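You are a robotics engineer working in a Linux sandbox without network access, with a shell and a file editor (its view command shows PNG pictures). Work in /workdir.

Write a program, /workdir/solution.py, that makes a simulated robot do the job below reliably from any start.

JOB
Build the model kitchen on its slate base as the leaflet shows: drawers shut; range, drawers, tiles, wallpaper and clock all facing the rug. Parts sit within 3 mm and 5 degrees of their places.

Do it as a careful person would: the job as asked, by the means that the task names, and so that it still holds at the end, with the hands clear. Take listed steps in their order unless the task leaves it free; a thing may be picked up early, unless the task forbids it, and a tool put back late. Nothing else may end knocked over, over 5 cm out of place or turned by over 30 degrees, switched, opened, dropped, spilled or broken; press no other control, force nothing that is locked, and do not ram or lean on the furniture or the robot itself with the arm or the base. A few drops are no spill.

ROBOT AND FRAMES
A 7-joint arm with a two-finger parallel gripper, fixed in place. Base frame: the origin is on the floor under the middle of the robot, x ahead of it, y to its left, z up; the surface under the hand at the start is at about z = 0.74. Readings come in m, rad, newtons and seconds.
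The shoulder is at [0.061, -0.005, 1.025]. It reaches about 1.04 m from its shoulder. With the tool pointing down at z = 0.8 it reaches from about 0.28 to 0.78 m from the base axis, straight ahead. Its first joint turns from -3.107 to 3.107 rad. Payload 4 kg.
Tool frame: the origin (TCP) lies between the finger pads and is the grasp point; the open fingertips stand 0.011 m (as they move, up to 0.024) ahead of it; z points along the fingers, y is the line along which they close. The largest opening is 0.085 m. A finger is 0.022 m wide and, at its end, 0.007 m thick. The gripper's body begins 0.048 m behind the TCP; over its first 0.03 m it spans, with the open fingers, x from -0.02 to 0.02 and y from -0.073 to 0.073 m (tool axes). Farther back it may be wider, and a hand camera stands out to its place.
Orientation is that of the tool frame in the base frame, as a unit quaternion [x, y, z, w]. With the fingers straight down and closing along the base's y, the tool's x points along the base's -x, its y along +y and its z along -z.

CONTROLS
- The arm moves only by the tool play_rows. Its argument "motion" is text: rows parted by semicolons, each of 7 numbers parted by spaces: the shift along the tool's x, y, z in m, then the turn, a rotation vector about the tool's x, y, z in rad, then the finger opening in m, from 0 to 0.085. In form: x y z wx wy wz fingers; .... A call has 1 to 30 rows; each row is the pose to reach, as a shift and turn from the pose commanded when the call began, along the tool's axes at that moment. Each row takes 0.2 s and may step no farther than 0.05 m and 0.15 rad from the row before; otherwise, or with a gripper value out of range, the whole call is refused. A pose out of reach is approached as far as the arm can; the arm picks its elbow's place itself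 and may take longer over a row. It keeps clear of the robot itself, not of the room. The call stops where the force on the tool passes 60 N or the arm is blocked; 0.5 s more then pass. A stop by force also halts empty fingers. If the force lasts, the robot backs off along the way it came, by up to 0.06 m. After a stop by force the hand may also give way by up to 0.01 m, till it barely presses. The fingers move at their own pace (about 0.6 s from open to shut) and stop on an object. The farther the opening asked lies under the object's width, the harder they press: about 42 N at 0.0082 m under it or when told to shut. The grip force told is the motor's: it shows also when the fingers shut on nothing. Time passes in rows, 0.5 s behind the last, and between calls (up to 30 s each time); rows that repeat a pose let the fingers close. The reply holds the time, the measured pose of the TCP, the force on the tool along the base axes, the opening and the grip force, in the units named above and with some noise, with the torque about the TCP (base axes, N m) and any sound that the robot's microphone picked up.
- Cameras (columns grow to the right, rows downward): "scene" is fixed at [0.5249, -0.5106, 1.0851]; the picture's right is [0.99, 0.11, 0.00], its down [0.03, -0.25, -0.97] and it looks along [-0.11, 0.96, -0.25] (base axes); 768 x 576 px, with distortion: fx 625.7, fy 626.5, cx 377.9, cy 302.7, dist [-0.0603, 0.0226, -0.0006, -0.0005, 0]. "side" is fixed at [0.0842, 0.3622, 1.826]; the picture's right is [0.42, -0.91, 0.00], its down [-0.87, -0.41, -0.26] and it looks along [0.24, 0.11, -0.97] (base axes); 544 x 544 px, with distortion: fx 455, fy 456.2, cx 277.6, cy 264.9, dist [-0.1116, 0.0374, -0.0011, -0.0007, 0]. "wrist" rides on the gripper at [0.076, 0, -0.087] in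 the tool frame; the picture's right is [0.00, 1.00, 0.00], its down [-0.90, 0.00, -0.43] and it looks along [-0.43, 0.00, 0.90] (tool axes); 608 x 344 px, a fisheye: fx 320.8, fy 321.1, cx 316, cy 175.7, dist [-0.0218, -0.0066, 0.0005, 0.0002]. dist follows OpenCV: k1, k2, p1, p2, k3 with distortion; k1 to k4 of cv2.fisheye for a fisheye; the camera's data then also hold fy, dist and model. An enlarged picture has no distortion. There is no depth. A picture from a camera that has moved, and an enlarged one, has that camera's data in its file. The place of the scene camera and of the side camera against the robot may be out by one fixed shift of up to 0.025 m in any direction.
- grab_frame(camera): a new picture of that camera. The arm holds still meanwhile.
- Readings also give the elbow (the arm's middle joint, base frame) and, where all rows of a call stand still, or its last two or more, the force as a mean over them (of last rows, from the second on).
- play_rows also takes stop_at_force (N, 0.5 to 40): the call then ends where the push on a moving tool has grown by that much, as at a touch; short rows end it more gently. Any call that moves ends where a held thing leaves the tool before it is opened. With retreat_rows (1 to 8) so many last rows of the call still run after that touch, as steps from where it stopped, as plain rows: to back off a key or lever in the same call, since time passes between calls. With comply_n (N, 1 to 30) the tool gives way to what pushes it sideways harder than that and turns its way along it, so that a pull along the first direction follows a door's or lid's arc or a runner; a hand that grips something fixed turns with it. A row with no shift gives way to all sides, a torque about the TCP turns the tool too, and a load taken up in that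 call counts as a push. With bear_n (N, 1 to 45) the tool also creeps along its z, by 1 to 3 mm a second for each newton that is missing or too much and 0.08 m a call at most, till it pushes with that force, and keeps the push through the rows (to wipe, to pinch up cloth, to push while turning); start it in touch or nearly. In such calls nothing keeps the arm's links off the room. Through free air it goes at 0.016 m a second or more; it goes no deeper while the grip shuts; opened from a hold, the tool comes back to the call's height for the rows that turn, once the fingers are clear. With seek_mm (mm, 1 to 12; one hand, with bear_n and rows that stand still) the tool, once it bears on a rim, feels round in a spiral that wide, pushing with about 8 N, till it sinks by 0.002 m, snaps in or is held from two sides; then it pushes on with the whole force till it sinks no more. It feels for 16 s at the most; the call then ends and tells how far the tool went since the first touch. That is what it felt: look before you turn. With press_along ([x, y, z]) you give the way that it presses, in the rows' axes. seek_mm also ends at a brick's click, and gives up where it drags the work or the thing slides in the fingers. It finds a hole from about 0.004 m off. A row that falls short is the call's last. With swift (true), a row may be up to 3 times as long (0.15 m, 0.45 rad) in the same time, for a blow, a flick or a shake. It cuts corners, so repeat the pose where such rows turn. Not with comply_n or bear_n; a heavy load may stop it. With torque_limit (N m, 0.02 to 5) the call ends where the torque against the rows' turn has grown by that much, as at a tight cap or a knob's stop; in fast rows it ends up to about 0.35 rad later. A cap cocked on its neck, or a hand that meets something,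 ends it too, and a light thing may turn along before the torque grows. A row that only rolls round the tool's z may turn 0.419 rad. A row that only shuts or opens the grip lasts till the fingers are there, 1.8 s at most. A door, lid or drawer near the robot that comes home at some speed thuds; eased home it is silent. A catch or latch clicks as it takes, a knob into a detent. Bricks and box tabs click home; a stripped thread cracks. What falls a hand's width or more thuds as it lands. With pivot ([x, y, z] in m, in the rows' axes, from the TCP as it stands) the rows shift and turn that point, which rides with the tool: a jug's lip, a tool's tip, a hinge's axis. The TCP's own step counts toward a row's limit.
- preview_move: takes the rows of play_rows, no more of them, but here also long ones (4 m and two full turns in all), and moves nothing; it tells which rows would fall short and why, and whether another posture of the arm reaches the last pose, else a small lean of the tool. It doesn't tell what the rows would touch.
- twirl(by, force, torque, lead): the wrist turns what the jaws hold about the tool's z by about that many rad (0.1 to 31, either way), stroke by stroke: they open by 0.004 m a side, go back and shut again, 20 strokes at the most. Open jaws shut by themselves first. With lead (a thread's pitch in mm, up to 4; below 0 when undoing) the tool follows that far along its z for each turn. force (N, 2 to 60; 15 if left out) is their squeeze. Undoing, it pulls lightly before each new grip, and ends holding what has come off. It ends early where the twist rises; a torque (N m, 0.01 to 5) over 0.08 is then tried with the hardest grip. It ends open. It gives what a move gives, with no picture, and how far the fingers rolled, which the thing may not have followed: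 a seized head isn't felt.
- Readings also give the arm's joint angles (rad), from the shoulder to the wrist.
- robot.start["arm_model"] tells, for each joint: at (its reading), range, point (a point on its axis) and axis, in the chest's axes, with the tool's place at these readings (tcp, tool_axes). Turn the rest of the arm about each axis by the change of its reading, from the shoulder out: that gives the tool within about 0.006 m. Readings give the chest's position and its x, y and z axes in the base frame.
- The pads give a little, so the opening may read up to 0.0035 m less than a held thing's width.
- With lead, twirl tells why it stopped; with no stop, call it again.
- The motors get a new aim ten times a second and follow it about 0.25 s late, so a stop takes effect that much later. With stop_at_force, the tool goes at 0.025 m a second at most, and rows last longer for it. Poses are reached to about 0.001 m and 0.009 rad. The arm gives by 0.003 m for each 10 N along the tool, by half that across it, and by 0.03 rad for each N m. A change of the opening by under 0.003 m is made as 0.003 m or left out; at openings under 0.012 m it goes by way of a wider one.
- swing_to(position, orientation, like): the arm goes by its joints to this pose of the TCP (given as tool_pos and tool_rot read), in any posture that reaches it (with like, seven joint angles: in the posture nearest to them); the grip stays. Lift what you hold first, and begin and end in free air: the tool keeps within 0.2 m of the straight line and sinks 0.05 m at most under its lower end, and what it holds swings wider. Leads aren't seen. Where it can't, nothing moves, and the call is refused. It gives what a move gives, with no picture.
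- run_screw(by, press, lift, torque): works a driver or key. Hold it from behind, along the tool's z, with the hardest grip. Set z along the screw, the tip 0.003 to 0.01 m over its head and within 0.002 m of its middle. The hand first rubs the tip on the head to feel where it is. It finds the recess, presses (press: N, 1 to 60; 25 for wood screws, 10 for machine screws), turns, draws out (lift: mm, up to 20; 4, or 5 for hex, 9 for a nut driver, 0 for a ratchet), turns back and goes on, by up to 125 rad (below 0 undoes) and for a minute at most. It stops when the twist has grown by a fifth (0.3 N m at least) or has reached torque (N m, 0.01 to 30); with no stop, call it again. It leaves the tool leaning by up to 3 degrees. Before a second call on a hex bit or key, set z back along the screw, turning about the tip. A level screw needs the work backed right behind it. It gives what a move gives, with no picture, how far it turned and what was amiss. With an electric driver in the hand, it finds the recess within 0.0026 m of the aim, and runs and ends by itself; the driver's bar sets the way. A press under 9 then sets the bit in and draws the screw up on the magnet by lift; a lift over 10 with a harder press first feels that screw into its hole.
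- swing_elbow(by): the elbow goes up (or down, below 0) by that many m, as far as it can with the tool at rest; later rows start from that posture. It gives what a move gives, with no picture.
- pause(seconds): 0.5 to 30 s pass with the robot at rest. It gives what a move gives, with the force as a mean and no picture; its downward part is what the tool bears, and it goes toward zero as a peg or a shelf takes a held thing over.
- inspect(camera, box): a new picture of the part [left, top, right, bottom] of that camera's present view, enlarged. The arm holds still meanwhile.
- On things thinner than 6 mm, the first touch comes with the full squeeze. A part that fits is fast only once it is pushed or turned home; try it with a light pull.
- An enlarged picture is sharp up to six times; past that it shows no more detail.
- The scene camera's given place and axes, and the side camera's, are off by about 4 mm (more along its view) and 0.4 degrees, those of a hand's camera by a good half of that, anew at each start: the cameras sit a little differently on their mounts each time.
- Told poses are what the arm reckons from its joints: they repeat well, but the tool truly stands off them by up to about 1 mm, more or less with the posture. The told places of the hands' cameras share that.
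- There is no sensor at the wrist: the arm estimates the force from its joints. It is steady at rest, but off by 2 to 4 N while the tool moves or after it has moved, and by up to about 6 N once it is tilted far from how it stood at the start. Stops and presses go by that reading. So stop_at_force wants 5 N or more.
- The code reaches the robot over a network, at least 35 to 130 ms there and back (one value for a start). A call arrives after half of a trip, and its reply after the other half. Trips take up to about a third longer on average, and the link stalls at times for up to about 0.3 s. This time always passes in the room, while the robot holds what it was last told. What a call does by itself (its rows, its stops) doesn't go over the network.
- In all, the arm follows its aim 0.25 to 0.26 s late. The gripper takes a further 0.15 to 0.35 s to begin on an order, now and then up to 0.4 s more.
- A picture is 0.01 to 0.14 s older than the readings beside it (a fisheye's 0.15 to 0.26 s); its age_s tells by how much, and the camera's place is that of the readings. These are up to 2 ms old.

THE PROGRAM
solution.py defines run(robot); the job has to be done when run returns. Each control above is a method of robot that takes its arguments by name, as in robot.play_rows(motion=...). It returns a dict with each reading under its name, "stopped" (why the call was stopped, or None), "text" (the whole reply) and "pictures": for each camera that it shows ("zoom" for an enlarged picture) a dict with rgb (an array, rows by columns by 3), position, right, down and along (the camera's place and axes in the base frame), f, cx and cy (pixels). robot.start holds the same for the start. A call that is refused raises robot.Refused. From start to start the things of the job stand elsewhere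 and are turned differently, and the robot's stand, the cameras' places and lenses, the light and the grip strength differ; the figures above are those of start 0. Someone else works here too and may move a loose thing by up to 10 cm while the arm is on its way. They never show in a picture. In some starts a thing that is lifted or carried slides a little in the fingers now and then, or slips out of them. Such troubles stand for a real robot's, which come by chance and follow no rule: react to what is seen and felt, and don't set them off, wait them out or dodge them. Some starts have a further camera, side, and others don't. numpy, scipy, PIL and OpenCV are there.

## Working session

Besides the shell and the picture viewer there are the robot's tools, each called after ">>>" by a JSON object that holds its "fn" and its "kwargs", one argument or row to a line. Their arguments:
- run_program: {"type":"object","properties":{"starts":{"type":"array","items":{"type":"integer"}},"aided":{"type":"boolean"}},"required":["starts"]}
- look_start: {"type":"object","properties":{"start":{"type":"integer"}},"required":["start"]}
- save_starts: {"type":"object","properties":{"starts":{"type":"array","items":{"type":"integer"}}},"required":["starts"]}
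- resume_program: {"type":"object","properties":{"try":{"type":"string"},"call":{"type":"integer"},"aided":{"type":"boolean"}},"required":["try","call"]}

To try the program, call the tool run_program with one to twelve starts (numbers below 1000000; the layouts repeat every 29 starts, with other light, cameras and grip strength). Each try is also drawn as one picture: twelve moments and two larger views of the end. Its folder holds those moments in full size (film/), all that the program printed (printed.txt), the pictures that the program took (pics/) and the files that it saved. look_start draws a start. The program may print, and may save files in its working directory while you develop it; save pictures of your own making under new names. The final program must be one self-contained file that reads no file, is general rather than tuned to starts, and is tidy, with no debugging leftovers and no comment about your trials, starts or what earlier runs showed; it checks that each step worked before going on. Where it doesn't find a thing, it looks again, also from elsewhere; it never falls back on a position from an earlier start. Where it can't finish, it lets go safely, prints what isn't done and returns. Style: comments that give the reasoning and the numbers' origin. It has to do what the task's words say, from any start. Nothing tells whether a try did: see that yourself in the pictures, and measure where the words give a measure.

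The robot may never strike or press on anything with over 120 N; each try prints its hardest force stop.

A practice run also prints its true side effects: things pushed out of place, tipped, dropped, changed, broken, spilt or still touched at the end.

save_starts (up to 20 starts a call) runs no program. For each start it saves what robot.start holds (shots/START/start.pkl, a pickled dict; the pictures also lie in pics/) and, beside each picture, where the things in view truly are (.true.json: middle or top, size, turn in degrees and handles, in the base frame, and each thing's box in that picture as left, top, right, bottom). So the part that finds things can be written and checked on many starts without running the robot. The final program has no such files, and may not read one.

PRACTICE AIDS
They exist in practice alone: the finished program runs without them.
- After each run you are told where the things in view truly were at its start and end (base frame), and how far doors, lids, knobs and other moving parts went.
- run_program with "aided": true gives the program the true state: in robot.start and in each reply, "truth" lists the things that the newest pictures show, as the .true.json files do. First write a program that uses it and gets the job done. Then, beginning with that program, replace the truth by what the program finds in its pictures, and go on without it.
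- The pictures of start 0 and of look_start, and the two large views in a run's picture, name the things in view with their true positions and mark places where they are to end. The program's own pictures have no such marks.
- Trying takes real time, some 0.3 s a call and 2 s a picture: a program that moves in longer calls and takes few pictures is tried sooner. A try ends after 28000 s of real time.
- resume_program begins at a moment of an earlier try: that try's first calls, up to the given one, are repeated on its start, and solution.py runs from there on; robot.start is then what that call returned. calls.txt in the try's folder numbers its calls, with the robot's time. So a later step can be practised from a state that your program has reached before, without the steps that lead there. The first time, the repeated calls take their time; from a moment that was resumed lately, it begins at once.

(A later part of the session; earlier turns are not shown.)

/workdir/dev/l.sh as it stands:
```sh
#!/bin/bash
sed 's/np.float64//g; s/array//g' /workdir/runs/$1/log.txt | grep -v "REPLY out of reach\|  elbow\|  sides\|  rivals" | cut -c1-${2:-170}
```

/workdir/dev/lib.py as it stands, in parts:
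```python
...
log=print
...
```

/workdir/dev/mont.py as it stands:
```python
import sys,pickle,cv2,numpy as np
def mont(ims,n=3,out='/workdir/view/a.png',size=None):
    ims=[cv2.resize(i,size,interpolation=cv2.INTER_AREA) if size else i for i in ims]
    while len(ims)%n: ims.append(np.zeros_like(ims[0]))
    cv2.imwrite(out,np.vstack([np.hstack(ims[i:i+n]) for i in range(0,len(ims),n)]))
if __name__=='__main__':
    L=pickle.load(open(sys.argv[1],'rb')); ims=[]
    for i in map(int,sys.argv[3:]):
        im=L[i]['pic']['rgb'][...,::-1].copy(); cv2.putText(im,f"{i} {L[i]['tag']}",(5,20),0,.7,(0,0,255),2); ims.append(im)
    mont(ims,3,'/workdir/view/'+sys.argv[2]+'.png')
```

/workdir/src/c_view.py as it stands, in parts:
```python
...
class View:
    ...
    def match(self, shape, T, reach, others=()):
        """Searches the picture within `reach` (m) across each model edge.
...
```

```bash
cd /workdir; cat src/k_panel.py; cat dev/sol_std.py
```

```text
# ---------------------------------------------------------------- the two panels

RACK_SLOT_DEPTH, RACK_SLOT_WIDTH = 18.5 * MM, 8 * MM
# The camera is 76 mm off the pads. Gripped this near to its end, a panel shows it that end down to the foot.
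FROM_END, NIP = 58 * MM, 5.5 * MM
SLOT_TRIES = np.array([0, 0.4, -0.4, 0.8, -0.8, 1.3, -1.3]) * MM  # a slot is 0.6 mm wider than its panel
PANEL_ROOM = 9 * MM  # by which the fingers open wider than a panel


def panel_grasp(kind, side, depth, skew=0.0):
    """The tool's pose on a panel's top edge, near the end on that side, and the gap that the panel fills.

    Fingers that lean forward by `skew` touch it with just the front pad's tip and along the back of its top.
    """
    length, half, height = kind.shape.hi
    lean, width = turn(EX * skew), 2 * half * np.cos(skew) + depth * np.sin(skew)
    tip = np.array([side * (length - FROM_END), -half, height - depth]) + lean @ EY * width / 2
    R = lean @ np.c_[side * EX, -side * EY, -EZ]
    return pose(tip - R[:, 2] * fingertip(width), R), width


def nip_depth(kind, skew):
    """The depth at which the back pad overlaps the panel by NIP."""
    return (NIP + 2 * kind.shape.hi[1] * np.sin(skew)) / np.cos(skew)


class PanelFitter(Fitter):
    """Draws the panels from their rack and sets them into the base."""

    nipped = False  # whether the held panel still has its foot in the rack

    def fits_hand(self, poses, opening, *but):
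        return all(joints(T) is not None for T in poses) and self.world.clearance([(hand(opening), T) for T in poses], 0.004, but) > 2.5 * MM

    def fit_racked(self, panel, views, reaches=CLOSE_FIT):
        """Measures the rack and a panel in it, which may lean either way in its slot."""
        rack = self.world.all(RACK)[0]
        fit = self.fit(rack, views, reaches=reaches)
        if fit.share > SEEN and fit.length > 0.15 and not self.on_base(panel):
            panel.T, rack.T = fit.T @ inv(rack.T) @ panel.T, fit.T
        fit = self.fit(panel, views, reaches=reaches)
        if fit.share < SEEN:
            raise Lost(panel, "has been moved")
        panel.T = fit.T

    def study_rack(self, panel):
        self.fit_racked(panel, self.slant_views(panel), (8, 6, 5, 4, 3) + CLOSE_FIT)

    def grip_point(self):
        """The point of the held panel in the middle of what the pads cover."""
        tip = apply(inv(self.hold), EZ * fingertip(self.arm.opening))
        return np.array([tip[0], 0, (tip[2] + self.held.shape.hi[2]) / 2])

    def measure_panel(self, nipped=False):
        """Finds the held panel's pose in the fingers; tells whether it has moved between the pads.

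        Edge-on, only its top and its near end show. Their long edges give its pose across the pads, and the
        short one at its foot tells how far its weight has swung it. How far it has slid takes a touch to tell.
        """
        (length, _, height), side = self.held.shape.hi, np.sign(self.hold[0, 0])
        view = self.arm.picture(apply(self.arm.tool @ self.hold, (side * (length - 0.015), 0, 0.75 * height)), 0.04)
        if not self.holding():
            raise Trouble(f"the {self.held.kind.name} has slipped out of the fingers")
        grip = pose(self.grip_point())
        shape, before = transformed(self.held.shape, inv(grip)), view.tool @ self.hold @ grip
        shape.grazing = 0.0
        top, end = shape.p[:, 2] > shape.hi[2] - 0.1 * MM, side * shape.p[:, 0] > (side * shape.corners[:, 0]).max() - 0.1 * MM
        toe = end & (shape.p[:, 2] < shape.lo[2] + 0.1 * MM)
        if nipped:  # its foot is still in the rack, and it is seen aslant with its pattern beside the edges
            shape, slack = shape.weighted(np.where(toe, 4, top != end)), (0, MM, 0, 0.02, 0.006, 0.005)
            fit = max((refine(shape, before @ pose(EY * y * MM) @ spin(EX * lean * DEG), [view], (2, 1.2, 0.7, 0.5), slack)
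                       for y in (0, -1) for lean in np.arange(-3, 3.1)), key=lambda fit: fit.evidence)
        else:
            foot, shape, across = shape.weighted(np.where(toe, 4, end & ~top)), shape.weighted(1 * (top != end)), (0, 0.3 * MM, 0, 0.02, 0, 0.005)
            T, twists = refine(shape, before, [view], (2.5, 1.2, 0.7), across).T, np.arange(-5, 13, 0.2)
            fits = [refine(foot, T @ spin(EY * -side * twist * DEG), [view], (0.7,), np.zeros(6)) for twist in twists]
            T = fits[np.argmax([fit.evidence / MM - 0.5 * abs(twist) for fit, twist in zip(fits, twists)])].T
            fit = refine(shape, refine(foot, T, [view], (0.7, 0.5), (0, 0, 0, 0, 0.003, 0)).T, [view], (0.7, 0.5, 0.5), across)
        D = inv(before) @ fit.T
        log(f"  panel#{len(SAVED) - 1} {fit.share:.2f} {fit.length / MM:.0f}", D[:3, 3] / MM, turn_of(D) / DEG, round(self.arm.opening / MM, 1))  # DEV
        SAVED[-1].setdefault("fits", []).append((self.held.kind.name, fit.T @ inv(grip)))  # DEV
        SAVED[-1]["hold"] = self.hold  # DEV
        if fit.share > SEEN:
            self.hold = inv(view.tool) @ fit.T @ inv(grip)
        elif not nipped:
            raise Trouble(f"the {self.held.kind.name} does not show in the fingers")
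        return abs(turn_of(D)[1]) > 0.8 * DEG

    def touch_down(self, T):
        """Presses the held panel onto what it stands on at that pose, which tells how deep in the fingers it is.

        Returns whether the arm was held up; in a weak grip the panel may slide up the fingers instead.
        """
        for _ in range(4):
            self.way_back.append(self.arm.aim)
            stopped = not self.arm.follow([moved(self.arm.aim, -self.error(T) - EZ * 3.5 * MM)], 0.004, True, stop_at_force=1.5 * TOUCH)
            self.arm.pause()
            above = self.error(T)[2]
            log("  touched", self.error(T) / MM, self.arm.force)  # DEV
            self.hold = self.hold @ pose(EZ * -above)
            if stopped or above > -2.5 * MM:
                return True
        return False

    def reach_round(self, panel, G, opening):
        """Brings the open fingers round the racked panel, along their own direction, and looks again on the way."""
        self.arm.grip, views = opening, []
        self.go(panel.T @ G @ pose(EZ * -0.06))
        for back in (0.035, 0.0):
            views.append(self.picture(apply(panel.T, G[:3, 3] + 0.03 * (G[:3, 0] - EZ)), 0.07))
            self.fit_racked(panel, views)
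            self.enter(panel.T @ G @ pose(EZ * -back), **({} if back else {"stop_at_force": TOUCH}))

    def grip_panel(self, panel, G, width, squeeze):
        self.arm.set_grip(width - squeeze)
        self.arm.pause()
        log("  gripped", round(self.arm.opening / MM, 1), width / MM, self.arm.reply["grasp_force"], self.arm.force)  # DEV
        if self.arm.opening < width - 2.5 * MM:
            raise Lost(panel, "is not in the fingers")
        self.world.things.remove(panel)
        self.held, self.hold, self.width, self.way_back = panel, inv(G), 2 * panel.shape.hi[1], []

    def draw(self, upright):
        """Lifts the held panel out of its slot. It would wedge there, and take the rack along, if it leant by over 2 degrees."""
        top = self.held.shape.hi * [0, 0, 1]
        shift = apply(upright, top) - apply(self.arm.aim @ self.hold, top)
        self.move([moved(self.arm.aim, shift + EZ * z) for z in (0.002, RACK_SLOT_DEPTH + 0.005)], stride=0.004)

    def stand_out(self, panel, upright, side, depth):
        """Gets a panel into a deep grip that fingers parallel to it cannot get to in the rack.

        Leaning fingers twist it the more the deeper they grip. So they only nip its edge, and draw it up
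        and forward until it leans in the mouth of its slot. That holds its foot while they slide down it.
        """
        kind, half = panel.kind, panel.shape.hi[1]

        def notched(lean, inside=1.0, short=0.0):
            """Leaning over the slot's front rim, that far into the slot, or `short` of as far as it then goes."""
            inside = min(inside, (RACK_SLOT_WIDTH - 2 * half * np.cos(lean)) / np.sin(lean) - short)
            return upright @ pose((0, -RACK_SLOT_WIDTH / 2, RACK_SLOT_DEPTH), turn(EX * lean)) @ pose((0, half, -inside))

        def nip_fits(skew):
            G, width = panel_grasp(kind, side, nip_depth(kind, skew), skew)
            return self.fits_hand([panel.T @ G @ pose(EZ * -0.06), panel.T @ G, moved(upright @ G, EZ * 0.015)], width + PANEL_ROOM, panel)

        def slide_fits(lean):
            poses = [moved(notched(lean) @ panel_grasp(kind, side, d)[0], EZ * z) for d in (NIP, depth) for z in (0, 0.015)]
            return self.fits_hand(poses, 2 * half + PANEL_ROOM, panel)

        skew = next(filter(nip_fits, np.arange(6, 45) * DEG), None)
        freed = next(filter(slide_fits, np.arange(18, 26) * DEG), None)  # at less the tile panel would slip back down
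        if skew is None or freed is None:
            raise Trouble(f"no way to take the {kind.name}")
        lean = freed + 2 * DEG
        log("  nip", side, skew / DEG, lean / DEG)  # DEV
        G, width = panel_grasp(kind, side, nip_depth(kind, skew), skew)
        self.reach_round(panel, G, width + PANEL_ROOM)
        self.grip_panel(panel, G, width, width - 2 * half + 3 * MM)
        tilt, self.nipped = 0.0, True
        for stage in ([(1 * DEG, 17 * MM), (2 * DEG, 10 * MM), (3.5 * DEG, 6 * MM)], [(lean / 2, 4.5 * MM), (lean, 4.5 * MM)]):
            way = []
            for angle, inside in stage:
                # The nip is a hinge, and the fingers come parallel to the panel as that leans.
                self.hold = self.hold @ about(self.grip_point(), EX * skew * (angle - tilt) / lean)
                way.append(notched(angle, inside, MM) @ inv(self.hold))
                tilt = angle
            self.way_back += [self.arm.aim] + way[:-1]
            self.move(way, stride=0.005, pressing=True)
            self.measure_panel(nipped=True)
            log("  notch", self.error(notched(angle, inside, MM)) @ upright[:3, :3] / MM, turn_of(inv(notched(angle)) @ self.arm.tool @ self.hold) / DEG, self.arm.force)  # DEV
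        self.touch_down(notched(lean))
        snap(self, kind.name[:4] + "a", upright[:3, 3] + EZ * 0.08)  # DEV
        self.release(2 * half + PANEL_ROOM)
        G, width = panel_grasp(kind, side, depth)
        self.way_back, self.nipped = [], False
        self.move([notched(lean) @ G], stride=0.008)
        snap(self, kind.name[:4] + "b", upright[:3, 3] + EZ * 0.08)  # DEV
        self.grip_panel(panel, G, width, SQUEEZE)
        self.move([notched(freed, 4 * MM) @ G, moved(notched(freed) @ G, EZ * 0.015)], stride=0.004, pressing=True)
        self.measure_panel()
        snap(self, kind.name[:4] + "c", upright[:3, 3] + EZ * 0.08)  # DEV

    def fetch_panel(self, place):
        kind, rack, target = place.kind, self.world.all(RACK)[0], self.target(place)
        panel = self.world.all(kind)[0]
        self.arm.tag = "panel"  # DEV
        self.study_rack(panel)
        upright = panel.T if self.on_base(panel) else rack.T @ pose((inv(rack.T) @ panel.T)[0, 3] * EX + IN_RACK[kind][:3, 3])
        # The end nearer to the robot first; the deeper the grip, the more it can slide before the panel is lost.
        sides = sorted((1, -1), key=lambda side: polar(moved(upright, side * 0.05 * upright[:3, 0]))[1])
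        for side, depth in itertools.product(sides, np.arange(32, 15, -4) * MM):
            G, width = panel_grasp(kind, side, depth)
            if self.fits_hand([target @ G, moved(target @ G, EZ * 0.05)], width + PANEL_ROOM, panel):
                break
        else:
            raise Trouble(f"no way to set the {kind.name} in")
        log("plan", kind.name, side, depth)  # DEV
        if self.on_base(panel) or self.fits_hand([panel.T @ G, moved(panel.T @ G, EZ * 0.06)], width + PANEL_ROOM, panel):
            self.reach_round(panel, G, width + PANEL_ROOM)
            self.grip_panel(panel, G, width, SQUEEZE)
            self.measure_panel()
            self.draw(upright)
        else:
            self.stand_out(panel, upright, side, depth)
        return panel

    def rack_group(self):
        rack = self.world.all(RACK)[0]
        return [rack] + [panel for panel in self.loose(*IN_RACK) if gap(*panel.body, *rack.body, 0.01) < 5 * MM and panel.T[2, 2] > 0.9]

    def swing(self, side, angle):
        """How the rack moves when that end of it is pulled forward: friction holds a point 40 mm beyond its middle."""
        return about(apply(self.world.all(RACK)[0].T, (-side * 0.04, 0.021, 0)), EZ * -side * angle)

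    def rack_hook(self, side, angle):
        """A way to swing the rack: with the fingers round an end of the wall, low down, where that juts out of it."""
        group, wall, length = self.rack_group(), self.world.all(WALL)[0], WALL.shape.hi[0] / MM
        ends = [(EY, box(side * (length - 14), side * length, -3.5, 3.5, z - 7, z + 7)) for z in (40, 55, 70)]
        for grasp in grasps(WALL, [EZ], SKEWS[4:-4], ends):
            T, opening = wall.T @ grasp.G, grasp.openings[0]
            way = [self.swing(side, s * angle) @ T for s in (0.33, 0.67, 1)]
            if self.fits_hand([T @ pose(EZ * -0.06), T], opening, wall) and gap(hand(opening), T, *wall.body, 3 * MM) >= 3 * MM:
                if self.fits_hand(way + [way[-1] @ pose(EZ * -0.06)], opening, *group):
                    return grasp
        return None

    def swing_rack(self, side, angle):
        wall = self.world.all(WALL)[0]
        self.arm.tag = "drag"  # DEV
        self.study_rack(wall)
        grasp = self.rack_hook(side, angle)
        if grasp is None:
            raise Trouble("no way to move the rack")
        log("swing rack", side, angle / DEG, grasp.G[:3, 3] / MM, grasp.G[:3, 2], grasp.skew / DEG)  # DEV
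        self.reach_round(wall, grasp.G, grasp.openings[0])
        self.arm.set_grip(grasp.openings[1] - 3 * MM)
        D, self.way_back = self.swing(side, angle), []
        self.move([self.swing(side, s * angle) @ self.arm.aim for s in (0.33, 0.67, 1)], stride=0.005, pressing=True, stop_at_force=2 * TOUCH)
        log("  swung", self.arm.force)  # DEV
        snap(self, f"drag{len(SAVED)}", wall.T[:3, 3] + EZ * 0.08)  # DEV
        for thing in self.rack_group():
            thing.T = D @ thing.T
        self.arm.set_grip(grasp.openings[0])
        self.move([self.arm.aim @ pose(EZ * -0.06)])
        self.arm.grip = WIDE_OPEN
        self.find_group(self.rack_group())
        self.study_rack(wall)

    def slanted(self, place, corner, depth, along, slant=1.0):
        """The pose of a long part whose corner is `depth` into the slot and `along` it, and whose other end is 6 mm higher."""
        side = np.sign(corner[0])
        return self.target(place) @ flat(side * along, 0, place.sink - depth) @ about(corner, EY * slant * 3 * MM / corner[0])

    def fit_slotted(self, thing, place, views):
        """Measures a long part in its slot; either end of it may be up to the slot's depth too high."""
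        T, length = self.target(place), thing.shape.hi[0]
        rises = [(0, 0), (1, 1)] + [pair for rise in (0.33, 0.67, 1) for pair in ((0, rise), (rise, 0))]
        poses = [T @ pose(EZ * place.sink * (left + right) / 2, turn(EY * place.sink * (left - right) / (2 * length))) @ spin(EX * lean * DEG)
                 for left, right in rises for lean in ((-1.5, 0, 1.5) if thing.kind in IN_RACK else (0,))]
        slack = MM, 0.5 * MM if thing.kind in IN_RACK else 2 * MM, 1.5 * MM, 0.01, 0.01, 0.005
        fit = max((refine(thing.shape, U, views, (3,) + CLOSE_FIT, slack, self.world.bodies(thing)) for U in poses), key=lambda fit: fit.share)
        log(f"  slotted#{len(SAVED) - 1} {fit.share:.2f} {fit.length / MM:.0f}", (inv(T) @ fit.T)[:3, 3] / MM, turn_of(inv(T) @ fit.T) / DEG)  # DEV
        SAVED[-1].setdefault("fits", []).append((thing.kind.name, fit.T))  # DEV
        return fit

    def slant_views(self, thing):
        """Views of a long part from the front left and the front right."""
        self.arm.grip, X = WIDE_OPEN, apply(thing.T, 0.6 * thing.shape.hi * EZ)
        return self.looks((around(X, 0.04), 0.33, EZ + thing.T[:3, :3] @ (side, -0.9, 0), 0.17, [thing]) for side in (-0.5, 0.5))

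    def ease_in(self, place, corner, along, beyond):
        """Sets a long part in, one corner first and `along` short of the slot's end.

        Aiming `beyond` its place, the corner slides up to that end, so that the other one clears the rim.
        """
        thing, last = self.held, self.slanted(place, corner, 4 * MM, along)
        self.feel_in(last, 4 * MM, np.outer(SLOT_TRIES, last[:3, 1]))
        start = moved(self.arm.aim, -last[:3, 0] * (self.error(last) @ last[:3, 0]))
        for depth, along, slant in ((4 * MM, beyond, 1), (7 * MM, beyond, 0.7), (9 * MM, beyond / 2, 0.3), (place.sink, 0, 0)):
            T = self.slanted(place, corner, min(depth, place.sink), along, slant)
            self.enter(T @ inv(last) @ start, stride=0.002, pressing=True)
            self.arm.pause()
            log("  ease", round(depth / MM), self.error(T) @ T[:3, :3] / MM, turn_of(inv(T) @ self.arm.tool @ self.hold) / DEG, self.arm.force)  # DEV
            if self.error(T)[2] > 1.5 * MM + 0.15 * depth:
                snap(self, thing.kind.name[:4] + "stuck", T[:3, 3] + EZ * 0.05)  # DEV
                raise Trouble(f"the {thing.kind.name} stuck on its way in")
        self.release(self.arm.opening + PANEL_ROOM)
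        # It may have turned in the fingers with one end up on the rim, which shows only from the side.
        views = self.rise(thing)
        fit = self.fit_slotted(thing, place, views + self.slant_views(thing))
        snap(self, thing.kind.name[:4], self.base.T[:3, 3] + EZ * 0.08)  # DEV
        if fit.share < SEEN:
            raise Lost(thing, "did not stay where it was put", True)
        thing.T = fit.T
        if apply(inv(self.target(place)) @ fit.T, np.outer((1, -1), corner))[:, 2].max() > 2.5 * MM:
            raise Trouble(f"the {thing.kind.name} is not all the way in")

    def slot_in(self, place):
        """Sets a panel into the base. The picture shows its corner and the slot side by side."""
        corner, views, along = np.sign(self.hold[0, 0]) * self.held.shape.hi * EX, [], -3 * MM
        self.arm.tag = "slot"  # DEV
        behind = flat(0, 7.5 * MM, place.sink)  # on the strip of the base behind the slot
        self.go(moved(self.target(place) @ behind, EZ * 0.014) @ inv(self.hold))
        self.measure_panel()
        for _ in range(4):
            views.append(self.picture(apply(self.target(place), 0.7 * corner + EZ * place.sink), 0.09))
            self.shift(self.base, self.fit(self.base, views).T)
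            self.steer(moved(self.target(place) @ behind, EZ * 0.012))
            if not self.touch_down(self.target(place) @ behind):
                raise Trouble(f"the {self.held.kind.name} finds no footing")
            self.steer(moved(self.target(place) @ behind, EZ * 0.005))
            self.measure_panel()
            self.square_up(self.slanted(place, corner, -0.004, along))
            views.append(self.picture(apply(self.target(place), 0.7 * corner + EZ * place.sink), 0.09))
            self.shift(self.base, self.fit(self.base, views).T)
            if not self.measure_panel():
                self.steer(self.slanted(place, corner, -0.003, along))
                log("  corner", apply(inv(self.target(place)) @ self.arm.tool @ self.hold, corner) / MM - corner / MM, turn_of(inv(self.target(place)) @ self.arm.tool @ self.hold) / DEG)  # DEV
                return self.ease_in(place, corner, along, 1.8 * MM)
            self.steer(moved(self.slanted(place, corner, -0.014, along), self.target(place)[:3, 1] * 7.5 * MM))
        raise Trouble(f"the {self.held.kind.name} keeps sliding in the fingers")

    def cap(self, place, plan):
        """Sets the mantel on the tile panel. It hides that from above, so the panel is measured from in front."""
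        self.arm.tag = "mantel"  # DEV
        corner, along = np.sign(self.hold[0, 0]) * TILES.shape.hi * EX, 2 * MM
        front = -self.target(place)[:3, 1]
        self.approach(place, np.eye(4), [EZ * (place.sink + height) + front * 0.022 for height in (0.025, 0.008)])
        self.square_up(self.slanted(place, corner, -0.006, along))
        self.check_hold()
        self.steer(self.slanted(place, corner, -0.003, along))
        self.ease_in(place, corner, along, -0.8 * MM)
exec(open('/workdir/dev/head.py').read())
def run(robot):
    b=Builder(Counted(robot)); ROBOT.append(b)
    try:
        b.take_stock(); compare(b); checkpoint(b,'stock'); del SAVED[:]
        b.build_all(); log('DONE')
    except Exception: log(traceback.format_exc())
    try: b.let_go()
    except Exception: log(traceback.format_exc())
    log('CPU',round(time.process_time())); dump(b)
```

```bash
cd /workdir; cat dev/vv.py dev/lib.py dev/head.py | head -150; dev/l.sh 045_start6 | grep -n "range\|mantel\|TROUBLE\|hunt\|BUILT" | head -90
```

```text
# usage: vv.py run:idx run:idx ...  plain montage over runs
exec(open('/workdir/dev/lib.py').read())
K={k.name:k for k in list(globals().values()) if isinstance(k,Kind)}
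ims=[]; C={}; A=[a for a in sys.argv[1:] if ':' in a]; n=len(A)
for a in A:
    r,i=a.split(':'); r=r.replace('_','_start'); L=C[r]=C.get(r) or loadlog(r); l=L['pics'][int(i)]
    v=viewof(L,int(i)); items={n:(K[n].shape,T) for n,T in l.get('fits',[])} if 'f' in sys.argv else {}
    im=draw(v,list(items.values()),crop=False,size=700 if n<=4 else 480 if n<=9 else 360,dot=12); cv2.putText(im,f"{a} {l['tag']}",(5,20),0,.6,(0,0,255),2); ims.append(im)
mont(ims,2 if n<=4 else 3 if n<=9 else 4)
import sys,pickle,glob,time,json,os,traceback
SAVED=[]; NOTE=[]; KNOWN={'time_s','tool_pos','tool_rot','wrist_force','ft_torque','opening','grasp_force','joint angles','elbow','chest position','chest axes','text','pictures','stopped','arm_model','truth','mean force',"joints allow a turn about the tool's z of"}
log=print
for _f in sorted(glob.glob('/workdir/src/[a-z]_*.py')): exec(compile(open(_f).read(),_f,'exec'))
sys.path.insert(0,'/workdir/dev')
from mont import mont
np.set_printoptions(precision=2,suppress=True,linewidth=180)
def loadrun(d,M=None):
    L=pickle.load(open(d+'/log.pkl','rb')); M=np.eye(4) if M is None else M; V=[]
    for l in L['pics']: v=View(l['pic'],M,l['opening']); v.tag=l['tag']; V.append(v)
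    return L,V
def untone(t):
    m,a,b=t[...,0],t[...,1]/1.5,t[...,2]; g=m-(a-b)/3
    return np.clip(np.exp(np.stack([g-b,g,g+a],-1))-12,0,255).astype(np.uint8)
def bright(im): return (255*(im/255.)**0.75).astype(np.uint8)
def draw(v,items,crop=True,size=608,m=20,dot=14):
    lo=np.zeros(2); hi=v.size*1.
    if crop:
        us=np.vstack([v.project(apply(T,s.corners)) for s,T in items]); lo=np.maximum(us.min(0)-m,0); hi=np.minimum(us.max(0)+m,v.size)
    k=size/max(max(hi-lo),10)
    im=bright(cv2.warpAffine(v.rgb[...,::-1],np.array([[k,0,-k*lo[0]],[0,k,-k*lo[1]]]),(size,size),flags=cv2.INTER_CUBIC)).copy()
    for n,(s,T) in enumerate(items):
        i=v.outline(s,T,items[:n]+items[n+1:])
        for u in (v.project(apply(T,s.p[i]))-lo)*k: cv2.circle(im,(int(u[0]*16),int(u[1]*16)),dot,(0,0,255),-1,cv2.LINE_AA,4)
    return im
def truth(s):
    th={}
    for f in glob.glob(f'/workdir/shots/{s%29}/pics/*.true.json'):
        for t in json.load(open(f))['things']: th[(t['name'],*t['centre'])]=t
    return list(th.values())
def loadlog(r):
    r=r if 'start' in r else r.replace('_','_start'); L=pickle.load(open(f'/workdir/runs/{r}/log.pkl','rb')); L['dir']=f'/workdir/runs/{r}'; return L
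def viewof(L,i):
    l=L['pics'][i]; p=dict(l['pic'])
    key=lambda q:tuple(np.round(np.r_[q['position'],q['along'],q['f'],q.get('age_s',0)],4))
    if p['rgb'] is None:
        if 'files' not in L: L['files']={key(json.load(open(f))):f[:-4]+'png' for f in glob.glob(L['dir']+'/pics/*_zoom.json')}
        p['rgb']=cv2.imread(L['files'][key(p)])[...,::-1].copy()
    v=View(p,L['M'],l['opening']); v.rgb=p['rgb']; return v
exec(open('/workdir/dev/lib.py').read())
START=int(os.getcwd().split('start')[-1]); LOG=open('log.txt','w'); ROBOT=[]
def log(*a):
    print(f"[{ROBOT[0].arm.reply['time_s']:.0f}]" if ROBOT else '',*a,file=LOG,flush=True)
def dump(b):
    pickle.dump(dict(pics=SAVED,M=b.arm.mount,B=b.base and b.base.T,things=[(t.kind.name,t.T,t.place) for t in b.world.things],fences=b.world.fences,tones=b.table_tones),open('log.pkl','wb'))
NAME={'model unit carcass':CARCASS,'model drawer':DRAWER,'model worktop':WORKTOP,'model range':RANGE,'model scone board':SCONES,'model hotplate lid':LID,'model tile panel':TILES,'model wallpaper wall':WALL}
def compare(b):
    out=[]
    for t in truth(START):
        k=NAME[t['name']]; c=np.array(t['centre'][:2]); m=min(b.world.all(k),key=lambda x:np.linalg.norm(x.centre[:2]-c),default=None)
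        if m is None: out.append(k.name[:4]+' MISSING'); continue
        d=np.linalg.norm(m.centre[:2]-c)/MM; a=wrap((yaw_of(m.T)-t['yaw']*DEG)*k.turns)/max(k.turns,1)/DEG
        if d>2.5 or abs(a)>2: out.append(f"{k.name[:4]} {d:.1f}mm {a:.0f}deg")
    log('COMPARE',out)
class Counted:
    """counts calls so that checkpoints can be resumed"""
    def __init__(s,r,n=0): s.r=r; s.n=n; s.start=r.start; s.Refused=r.Refused
    def __getattr__(s,k):
        f=getattr(s.r,k)
        def g(**kw):
            s.n+=1; return f(**kw)
        return g
KINDS={k.name:k for k in list(globals().values()) if isinstance(k,Kind)}
def checkpoint(b,name):
    a=b.arm; th=b.world.things
    st=dict(n=b.robot.n,things=[(t.kind.name,{k:v for k,v in t.__dict__.items() if k not in('kind','shape','support')},th.index(t.support) if getattr(t,'support',None) else None) for t in th],fences=b.world.fences,table=b.world.table,
            arm={k:getattr(a,k) for k in('lens','mount','offset','aim','grip','reply')},start=b.robot.start,
            b={k:v for k,v in b.__dict__.items() if k not in('robot','arm','world','base','held','trace')})
    pickle.dump(st,open(f'cp_{name}.pkl','wb')); log('CHECKPOINT',name,b.robot.n)
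def restore(cls,robot,path):
    st=pickle.load(open('/workdir/runs/'+path,'rb')); r=Counted(robot,st['n']); r.start=st['start']; b=cls(r); ROBOT.append(b)
    b.arm.__dict__.update(st['arm']); b.arm.note(st['arm']['reply']); b.__dict__.update(st['b']); b.world.fences=st['fences']; b.world.table=st.get('table',st['b'].get('table'))
    for n,d,_ in st['things']:
        t=b.world.add(KINDS.get(n) or Kind("scene camera", Shape([box(-80, 80, -80, 80, -350, 80)], step=20)),None); t.__dict__.update(d)
    for t,(_,_,k) in zip(b.world.things,st['things']):
        if k is not None: t.support=b.world.things[k]
    b.base=b.world.all(BASE)[0]
    return b
def snap(b,name,X,half=0.16,cam='scene'):
    p=b.robot.start['pictures'][cam]; d=X-p['position']; z=d@p['along']
    u=np.array([d@p['right'],d@p['down']])/z*p['f']+[p['cx'],p['cy']]; s=half/z*p['f']; W=np.array(p['rgb'].shape[1::-1])
    u=np.clip(u,s,W-s); r=b.robot.inspect(camera=cam,box=[int(v) for v in (*(u-s),*(u+s))])
    cv2.imwrite(f'my_{name}.png',r['pictures']['zoom']['rgb'][...,::-1])
def wobble(b,thing,place,width):
    T0=b.arm.aim; tg=b.base.T@place.T; side=np.sign((inv(tg)@T0)[0,0])
    def top():
        v=b.arm.picture(apply(b.arm.tool,(0.03,0,0.0)),0.035); X=np.array([[side*thing.shape.hi[0]-side*0.012,0,thing.shape.hi[2] if thing.kind in IN_RACK else 0.0173]])
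        sh=thing.shape.weighted((np.abs(thing.shape.p[:,2]-X[0,2])<1e-4).astype(int))
        f=max((refine(sh,tg@flat(0,y*MM,0),[v],(1,0.7,0.5),(0.1*MM,MM,0,0,0,0.003)) for y in np.arange(-5,5.1,1)),key=lambda f:f.share)
        return round((inv(tg)@f.T)[1,3]/MM,2),round(f.share,2)
    log('WOBBLE first',top(),'hand',apply(inv(tg),b.arm.tool[:3,3])[1]/MM)
    for off in (0,1.2,-1.2,2.2,-2.2,0):
        b.arm.set_grip(width-2*MM)
        b.move([moved(T0,tg[:3,1]*(off+2)*MM),moved(T0,tg[:3,1]*off*MM)] if off==0 else [moved(T0,tg[:3,1]*off*MM)],pressing=True) if 0 else b.move([moved(T0,tg[:3,1]*off*MM)],pressing=True)
        a=top(); b.arm.set_grip(width+14*MM); c=top(); b.arm.pause(3); log('WOBBLE',off,'held',a,'free',c,'later',top())
_log=log; TROUBLES=[0]
def log(*a):
    _log(*a); TROUBLES[0]+=bool(a) and a[0]=='TROUBLE'
    if ROBOT and a and (a[0]=='TROUBLE' or str(a[0]).startswith('hunt')) and (ROBOT[0].arm.reply['time_s']>LIMIT[0] or TROUBLES[0]>LIMIT[1] or 'nowhere' in str(a[1:])): raise SystemError('dev abort')
LIMIT=[4500,12]
5:[194] range 0.73 -> range 0.73 [-273.22   61.27]
8:[194] mantel 0.77 -> mantel 0.77 [-46.33 154.66]
56:[332] BUILT 0 carcass [ 0.54 -0.36  0.  ] -0.0
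82:[401] BUILT 1 carcass [-0.15  0.1   0.  ] -0.0
116:[490] BUILT 2 drawer [-1.02 -0.1   0.  ] 0.0
153:[580] BUILT 3 drawer [-1.44  0.34  0.  ] -0.1
189:[678] BUILT 4 drawer [-0.2   0.05  0.  ] -0.3
222:[766] BUILT 5 drawer [-0.94  0.58  0.  ] 0.2
256:[854] BUILT 6 drawer [-2.57  0.85  0.  ] -0.2
291:[949] BUILT 7 drawer [-1.9   0.18  0.  ] -0.0
314:[1019] TROUBLE the worktop stands beside its place
315:[1082] hunt#154 worktop 0.67 -> 0.65 [-97.57  18.22  76.4 ] up [0.   0.17 0.99]
316:[1122] hunt#157 worktop 0.60 -> 0.53 [-8.01 51.21 28.04] up [-0.96 -0.   -0.26]
317:[1161] hunt#160 worktop 0.58 -> 0.51 [-8.16 48.41 33.82] up [-0.95 -0.29 -0.14]
338:[1237] BUILT 8 worktop [-0.3   0.45  0.  ] 0.2
360:[1296] BUILT 9 worktop [-0.47  0.1   0.  ] 0.0
362:[1296] === 10 range
363:[1317]   fit#192 range 0.58 1291 [-1.08  0.63  0.  ] 0.1 
364:[1317]   fit#192 range 0.54 1290 [-1.05  0.63  0.  ] 0.1 
367:[1317] plan range 0.2 [ 0.    0.15 65.93] [ 0.  0. -1.] 0.0707 0.0627
368:[1328]   fit#193 range 0.61 474 [ 1.3  -1.07  0.  ] -0.0 
369:[1328]   fit#193 range 0.61 474 [ 1.3  -1.07  0.  ] -0.0 
370:[1331]   fit#194 range 0.61 462 [0.05 0.09 0.  ] -0.0 
371:[1331]   fit#194 range 0.61 936 [0.03 0.04 0.  ] -0.0 
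372:[1335]   fit#195 range 0.58 338 [-0.48 -0.06  0.  ] 0.0 
373:[1335]   fit#195 range 0.62 1274 [-0.1  -0.04  0.  ] 0.1 
375:[1339]   fit#196 range 0.60 338 [-0.9  -1.53  0.  ] -0.2 
388:[1389]   fit#208 range 0.49 806 [-0.96 -0.51  0.  ] 0.9 
389:[1389] TROUBLE the range did not stay where it was put
390:[1475] hunt#213 range 0.61 -> 0.55 [ 0.66 14.59 38.4 ] up [-0. -0.  1.]
391:[1500] hunt#216 range 0.52 -> 0.50 [ 1.04 15.52 40.22] up [0.01 0.98 0.19]
392:[1525] hunt#219 range 0.50 -> 0.38 [-68.75  51.77 109.01] up [ 0. -0. -1.]
393:[1525] === 10 range
395:[1525] BUILT 10 range [ 0.66  0.54 -0.  ] 0.1
418:[1615] BUILT 11 scone board [ 0.94  0.53 -0.  ] 0.1
441:[1705] BUILT 12 hotplate lid [ 0.85  0.58 -0.  ] 0.1
463:[1789] BUILT 13 hotplate lid [ 0.59  0.79 -0.  ] 0.1
496:[1936] BUILT 14 tile panel [0.62 0.28 0.25] -0.0
498:[1936] === 15 mantel
499:[1956]   fit#281 mantel 0.48 1809 [-0.62 -0.26  0.  ] -0.1 
500:[1956]   fit#281 mantel 0.45 1810 [-0.44 -0.44  0.  ] -0.1 
503:[1956] TROUBLE the mantel has been moved
504:[2017] mantel 0.77 -> mantel 0.77 [-46.52 154.48]
505:[2017] === 15 mantel
506:[2041]   fit#290 mantel 0.51 1805 [ 0.34 -0.36  0.  ] -0.2 
507:[2041]   fit#290 mantel 0.49 1806 [ 0.39 -0.42  0.  ] -0.2 
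510:[2041] plan mantel 0.31 [ 0.    0.   26.34] [ 0.  0. -1.] 0.0398 0.0318
511:[2047]   fit#291 mantel 0.89 477 [-0.38 -0.22  0.  ] 0.1 
512:[2047]   fit#291 mantel 0.89 477 [-0.38 -0.22  0.  ] 0.1 
513:[2050]   fit#292 mantel 0.89 393 [-0.09  0.15 -0.  ] 0.0 
514:[2050]   fit#292 mantel 0.89 870 [-0.01  0.03  0.  ] 0.0 
515:[2053]   fit#293 mantel 0.92 295 [-0.45  0.24 -0.  ] -0.0 
516:[2053]   fit#293 mantel 0.89 1164 [-0.05 -0.01 -0.  ] 0.0 
518:[2056]   fit#294 mantel 0.91 246 [-1.54 -1.04 -0.  ] -0.2 
531:[2118] TROUBLE the mantel did not stay where it was put
532:[2211] hunt#308 mantel 0.50 -> 0.52 [ -0.32  43.86 118.04] up [-0. -0.  1.]
533:[2231] hunt#311 mantel 0.48 -> 0.33 [-48.06 -23.15  78.3 ] up [0.   0.99 0.17]
534:[2254] hunt#314 mantel 0.37 -> 0.29 [ 20.37  23.62 102.71] up [-0.12  0.12  0.99]
535:[2365] hunt#325 mantel 0.35 -> 0.25 [-18.33  60.9   99.61] up [0.99 0.   0.14]
536:[2393] hunt#328 mantel 0.35 -> 0.27 [-20.52  76.8    8.78] up [-0.02  0.08 -1.  ]
537:[2418] hunt#331 mantel 0.34 -> 0.26 [ 17.01 -18.88  81.8 ] up [0.01 0.1  1.  ]
538:[2619] hunt#356 mantel 0.47 -> 0.38 [-243.79  187.06   13.28] up [-0.   -0.05 -1.  ]
539:[2636] hunt#359 mantel 0.38 -> 0.34 [ 1.74 32.72 89.04] up [-0.02 -0.98  0.22]
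540:[2657] hunt#362 mantel 0.36 -> 0.54 [ 1.03 47.41 80.56] up [-0.   -0.96  0.29]
541:[2657] === 15 mantel
542:[2673]   fit#366 mantel 0.42 652 [-3.09  0.92  0.87] -0.2 
543:[2673]   fit#366 mantel 0.29 1345 [-0.91 -1.77 -0.68] 0.0 
546:[2673] TROUBLE the mantel has been moved
547:[2794] hunt#375 mantel 0.34 -> 0.25 [ -50.21 -182.69  -11.25] up [0.02 0.97 0.23]
548:[2811] hunt#378 mantel 0.32 -> 0.18 [ 16.09 -59.18  99.7 ] up [ 0.99 -0.03  0.15]
549:[2837] hunt#381 mantel 0.31 -> 0.25 [-15.07  73.86   9.28] up [-0.   -0.97  0.23]
550:[2994] mantel 0.33 -> mantel 0.30 [-130.48  410.2 ]
551:[3040] hunt#408 mantel 0.48 -> 0.38 [ 1.43 29.4  89.26] up [-0.   -1.    0.01]
552:[3061] hunt#411 mantel 0.48 -> 0.44 [-261.13  179.95   11.35] up [-0. -0.  1.]
553:[3084] hunt#414 mantel 0.47 -> 0.42 [ -0.91  39.58 103.53] up [ 0.    0.43 -0.9 ]
554:[3084] TROUBLE the mantel is nowhere to be seen
564:<run_path>.Trouble: the mantel is nowhere to be seen
573:    log("TROUBLE", trouble)  # DEV
```

```bash
cd /workdir; python3 dev/vv.py f 045_6:153 045_6:208 045_6:281 045_6:303; dev/l.sh 045_start6 | sed -n '296,314p;518,531p'
```

```text
[980]   fit#138 worktop 0.88 272 [0.47 0.12 0.  ] 0.1 
[980]   fit#138 worktop 0.88 272 [0.47 0.12 0.  ] 0.1 
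[983]   fit#139 worktop 0.80 264 [-0.49 -0.3  -0.  ] -0.0 
[983]   fit#139 worktop 0.81 535 [-0.14  0.03  0.  ] 0.1 
[986]   fit#140 worktop 0.83 262 [-0.1  -0.28 -0.  ] -0.1 
[986]   fit#140 worktop 0.80 798 [-0.01 -0.05  0.  ] -0.0 
[988]   gripped 58.1 57.8 24.7 [ 1.77  0.63 -0.68]
[989]   fit#141 worktop 0.71 243 [-0.47 -0.28 -0.  ] -0.1 
[991]   low way (16, (0.0))
[997]   held#142 0.53
[997] SLID 0.69 [-2.61  0.02  7.13] [-0.03 -6.56  0.04]
[1000]   fit#143 carcass 0.84 129 [ 1.46 -0.18  0.  ] 0.3 
[1003]   held#144 0.70
[1005]   fit#145 carcass 0.83 236 [-0.08  0.05  0.  ] -0.2 
[1008]   held#146 0.69
[1009]   fit#147 carcass 0.84 338 [-0.07 -0.07  0.  ] -0.0 
[1012]   feel [0. 0. 0.] [ 0.24 -0.52 -0.13] [ 0.64  0.59 -1.52]
[1019]   fit#149 worktop 0.52 544 [3.21 1.71 0.  ] 0.5 
[1019] TROUBLE the worktop stands beside its place
[2056]   fit#294 mantel 0.91 246 [-1.54 -1.04 -0.  ] -0.2 
[2058]   low way (15, (0.0))
[2064]   held#295 0.69
[2066]   fit#296 tile panel 0.83 231 [-0.7   0.26  0.  ] 0.0 lean -0.03
[2068]   held#297 0.67
[2070]   fit#298 tile panel 0.85 456 [ 0.03  0.06 -0.  ] -0.0 lean -0.03
[2075]   held#299 0.66
[2078]   feel [ 0.  0. -0.] [ 0.47  0.49 -0.2 ] [-0.51  0.43 -1.66]
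[2081]   ease 4 [-0.42  0.56 -0.28] [-0.13  0.08  0.14] [-0.83  0.23 -1.63]
[2083]   ease 7 [-0.67  0.55 -0.18] [0.16 0.03 0.13] [-0.88 -0.1  -1.62]
[2086]   ease 9 [-0.23  0.46 -0.38] [-0.04  0.1   0.14] [-0.59  0.29 -0.91]
[2088]   ease 8 [-0.04  0.71  0.12] [-0.11  0.02  0.14] [-0.76 -0.08 -0.38]
[2118]   slotted#303 0.48 2667 [-0.16  0.   -0.43] [ 0.24 -0.01  0.12]
[2118] TROUBLE the mantel did not stay where it was put
```

View /workdir/view/a.png

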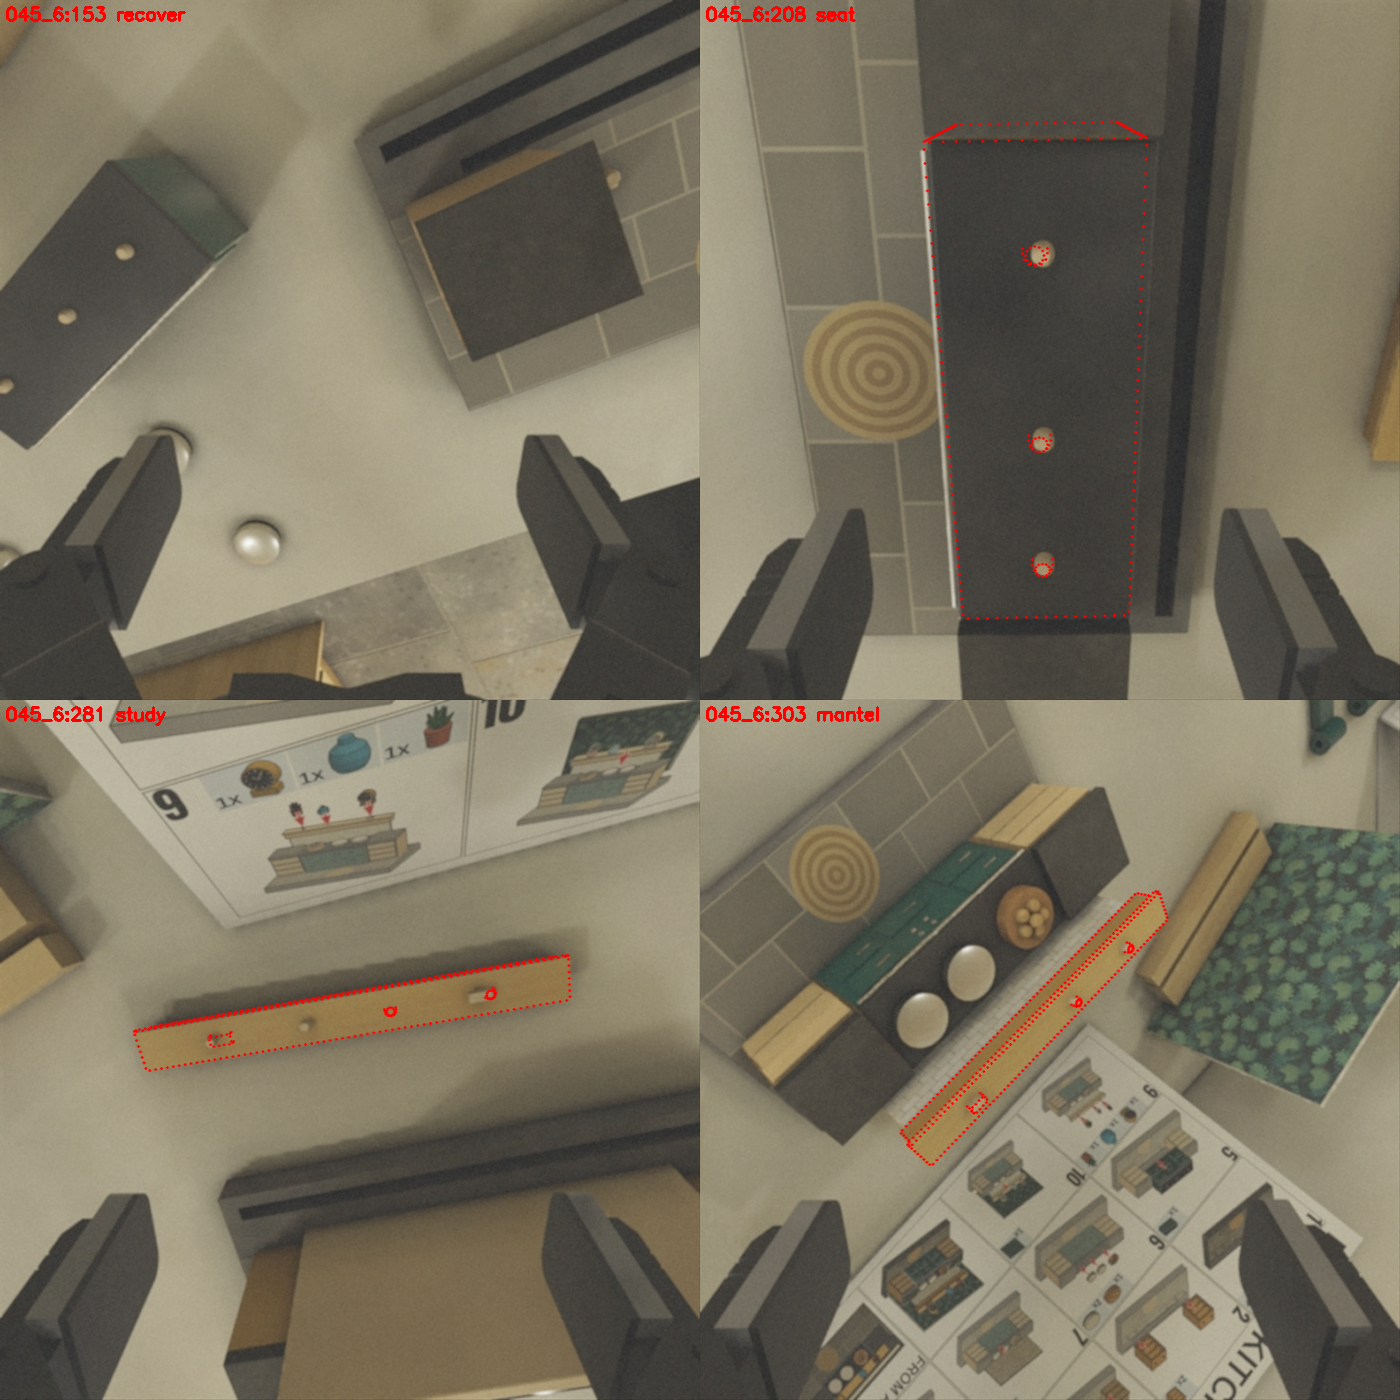

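```bash
cd /workdir; cat > dev/s2.py <<'EOF'
exec(open('/workdir/dev/lib.py').read())
# sharpness / grain per run
for d in sorted(glob.glob('/workdir/runs/04[1-5]_start*')):
    fs=sorted(glob.glob(d+'/pics/*_zoom.png'))[3:40:4]
    if not fs: continue
    N=[];B=[];M=[]
    for f in fs:
        rgb=cv2.imread(f)[...,::-1]
        r, g, b = cv2.split(np.log(cv2.GaussianBlur(rgb.astype(np.float32), (0, 0), 0.7) + 12))
        t=cv2.merge([(r + g + b) / 3, 1.5 * (r - g), 1.0 * (g - b)])
        t5=cv2.blur(t,(1,5))
        s=np.linalg.norm(np.diff(t5,axis=1),axis=2)
        N.append(np.percentile(s,35))
        # blur: ratio of 1-px slope to 8-px step at strong edges
        l=t5[...,0]; d1=np.abs(l[:,5:-4]-l[:,4:-5]); d9=np.abs(l[:,9:]-l[:,:-9])
        k=(d9>0.5)&(d1==cv2.dilate(d1,np.ones((1,9))))
        B.append(np.percentile((d1/np.maximum(d9,1e-6))[k],80) if k.sum()>50 else np.nan); M.append(np.median(rgb))
    print(os.path.basename(d),'grain %.4f'%np.median(N),'sharp %.2f'%np.nanmedian(B),'level',np.median(M))
EOF
python3 dev/s2.py
for r in runs/045_start{8,11,2,3,13,6} runs/044_start{0,14}; do echo $r; grep -hE " (fit|slotted|model)#" $r/log.txt | sed -E 's/.* (fit|slotted|model)#[0-9]+ //' | python3 -c "
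import sys,re,collections,numpy as np
D=collections.defaultdict(list)
for l in sys.stdin:
    m=re.match(r'([a-z ]*?) ?(\d\.\d\d) (\d+)',l)
    if m: D[m[1][:5] or 'model'].append(float(m[2]))
print('  '+' '.join(f'{k}:{np.percentile(v,15):.2f}/{np.median(v):.2f}' for k,v in sorted(D.items())))
"; done
```

```text
041_start13 grain 0.0079 sharp 0.42 level 76.0
041_start19 grain 0.0066 sharp 0.33 level 108.0
041_start27 grain 0.0061 sharp 0.41 level 85.5
041_start5 grain 0.0053 sharp 0.36 level 90.5
041_start7 grain 0.0078 sharp 0.41 level 95.5
041_start9 grain 0.0036 sharp 0.33 level 107.0
042_start12 grain 0.0036 sharp 0.48 level 124.5
042_start13 grain 0.0079 sharp 0.41 level 78.0
042_start4 grain 0.0080 sharp 0.41 level 115.5
042_start9 grain 0.0036 sharp 0.33 level 102.5
043_start0 grain 0.0080 sharp 0.46 level 87.5
043_start10 grain 0.0048 sharp 0.43 level 81.5
043_start11 grain 0.0042 sharp 0.50 level 87.0
043_start8 grain 0.0070 sharp 0.37 level 90.0
044_start0 grain 0.0077 sharp 0.47 level 89.5
044_start11 grain 0.0038 sharp 0.49 level 100.5
044_start14 grain 0.0047 sharp 0.50 level 132.0
044_start8 grain 0.0074 sharp 0.37 level 91.5
045_start0 grain 0.0080 sharp 0.47 level 87.0
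045_start1 grain 0.0052 sharp 0.32 level 96.0
045_start11 grain 0.0042 sharp 0.48 level 90.0
045_start13 grain 0.0083 sharp 0.41 level 77.5
045_start2 grain 0.0069 sharp 0.40 level 102.5
045_start3 grain 0.0068 sharp 0.36 level 88.5
045_start6 grain 0.0073 sharp 0.33 level 90.5
045_start8 grain 0.0070 sharp 0.36 level 95.5
runs/045_start8
  base:0.75/0.79 carca:0.86/0.89 clock:0.69/0.80 drawe:0.71/0.81 hotpl:0.63/0.84 mante:0.70/0.79 model:0.65/0.67 nut:0.46/0.52 plant:0.80/0.86 rack:0.51/0.64 range:0.63/0.69 scone:0.77/0.92 tile :0.70/0.83 vase:0.69/0.77 wallp:0.71/0.73 workt:0.77/0.90
runs/045_start11
  base:0.71/0.80 carca:0.85/0.90 clock:0.77/0.83 drawe:0.68/0.84 hotpl:0.78/0.86 mante:0.72/0.80 model:0.68/0.77 nut:0.59/0.59 plant:0.85/0.92 rack:0.63/0.68 range:0.63/0.66 scone:0.81/0.93 tile :0.71/0.86 vase:0.67/0.78 wallp:0.76/0.77 workt:0.88/0.94
runs/045_start2
  base:0.74/0.80 carca:0.82/0.88 clock:0.68/0.79 drawe:0.70/0.83 hinge:0.64/0.64 hotpl:0.72/0.87 mante:0.80/0.88 model:0.67/0.71 nut:0.20/0.65 plant:0.79/0.89 rack:0.56/0.63 range:0.61/0.68 scone:0.75/0.94 tile :0.72/0.86 vase:0.72/0.79 wallp:0.78/0.83 workt:0.79/0.89
runs/045_start3
  base:0.72/0.78 carca:0.80/0.86 clock:0.70/0.79 drawe:0.67/0.81 hotpl:0.70/0.83 mante:0.66/0.82 model:0.65/0.67 nut:0.61/0.61 plant:0.76/0.90 rack:0.42/0.60 range:0.66/0.68 scone:0.74/0.91 tile :0.62/0.82 vase:0.67/0.77 wallp:0.65/0.72 workt:0.71/0.84
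runs/045_start13
  base:0.69/0.79 carca:0.82/0.88 clock:0.69/0.82 drawe:0.69/0.80 hinge:0.93/0.93 hotpl:0.58/0.83 mante:0.73/0.84 model:0.66/0.68 nut:0.48/0.49 plant:0.79/0.85 rack:0.51/0.58 range:0.60/0.65 scone:0.63/0.89 tile :0.66/0.86 vase:0.60/0.77 wallp:0.60/0.69 workt:0.73/0.88
runs/045_start6
  base:0.71/0.75 carca:0.76/0.85 clock:0.79/0.79 drawe:0.66/0.82 hinge:0.41/0.41 hotpl:0.63/0.83 mante:0.44/0.89 model:0.53/0.56 plant:0.87/0.88 rack:0.43/0.64 range:0.55/0.60 scone:0.87/0.90 tile :0.70/0.85 vase:0.55/0.61 workt:0.71/0.89
runs/044_start0
  base:0.86/0.90 carca:0.85/0.90 clock:0.74/0.85 drawe:0.77/0.86 hotpl:0.76/0.86 mante:0.81/0.89 model:0.63/0.77 nut:0.55/0.66 plant:0.87/0.88 rack:0.59/0.69 range:0.63/0.64 scone:0.88/0.94 tile :0.74/0.85 vase:0.81/0.90 wallp:0.73/0.77 workt:0.88/0.93
runs/044_start14
  base:0.79/0.89 carca:0.85/0.91 clock:0.70/0.81 drawe:0.74/0.85 hinge:0.44/0.44 hotpl:0.70/0.85 mante:0.79/0.85 model:0.70/0.76 nut:0.69/0.70 plant:0.85/0.89 rack:0.54/0.72 range:0.63/0.64 scone:0.86/0.95 tile :0.70/0.82 vase:0.67/0.78 wallp:0.70/0.80 workt:0.80/0.91
```

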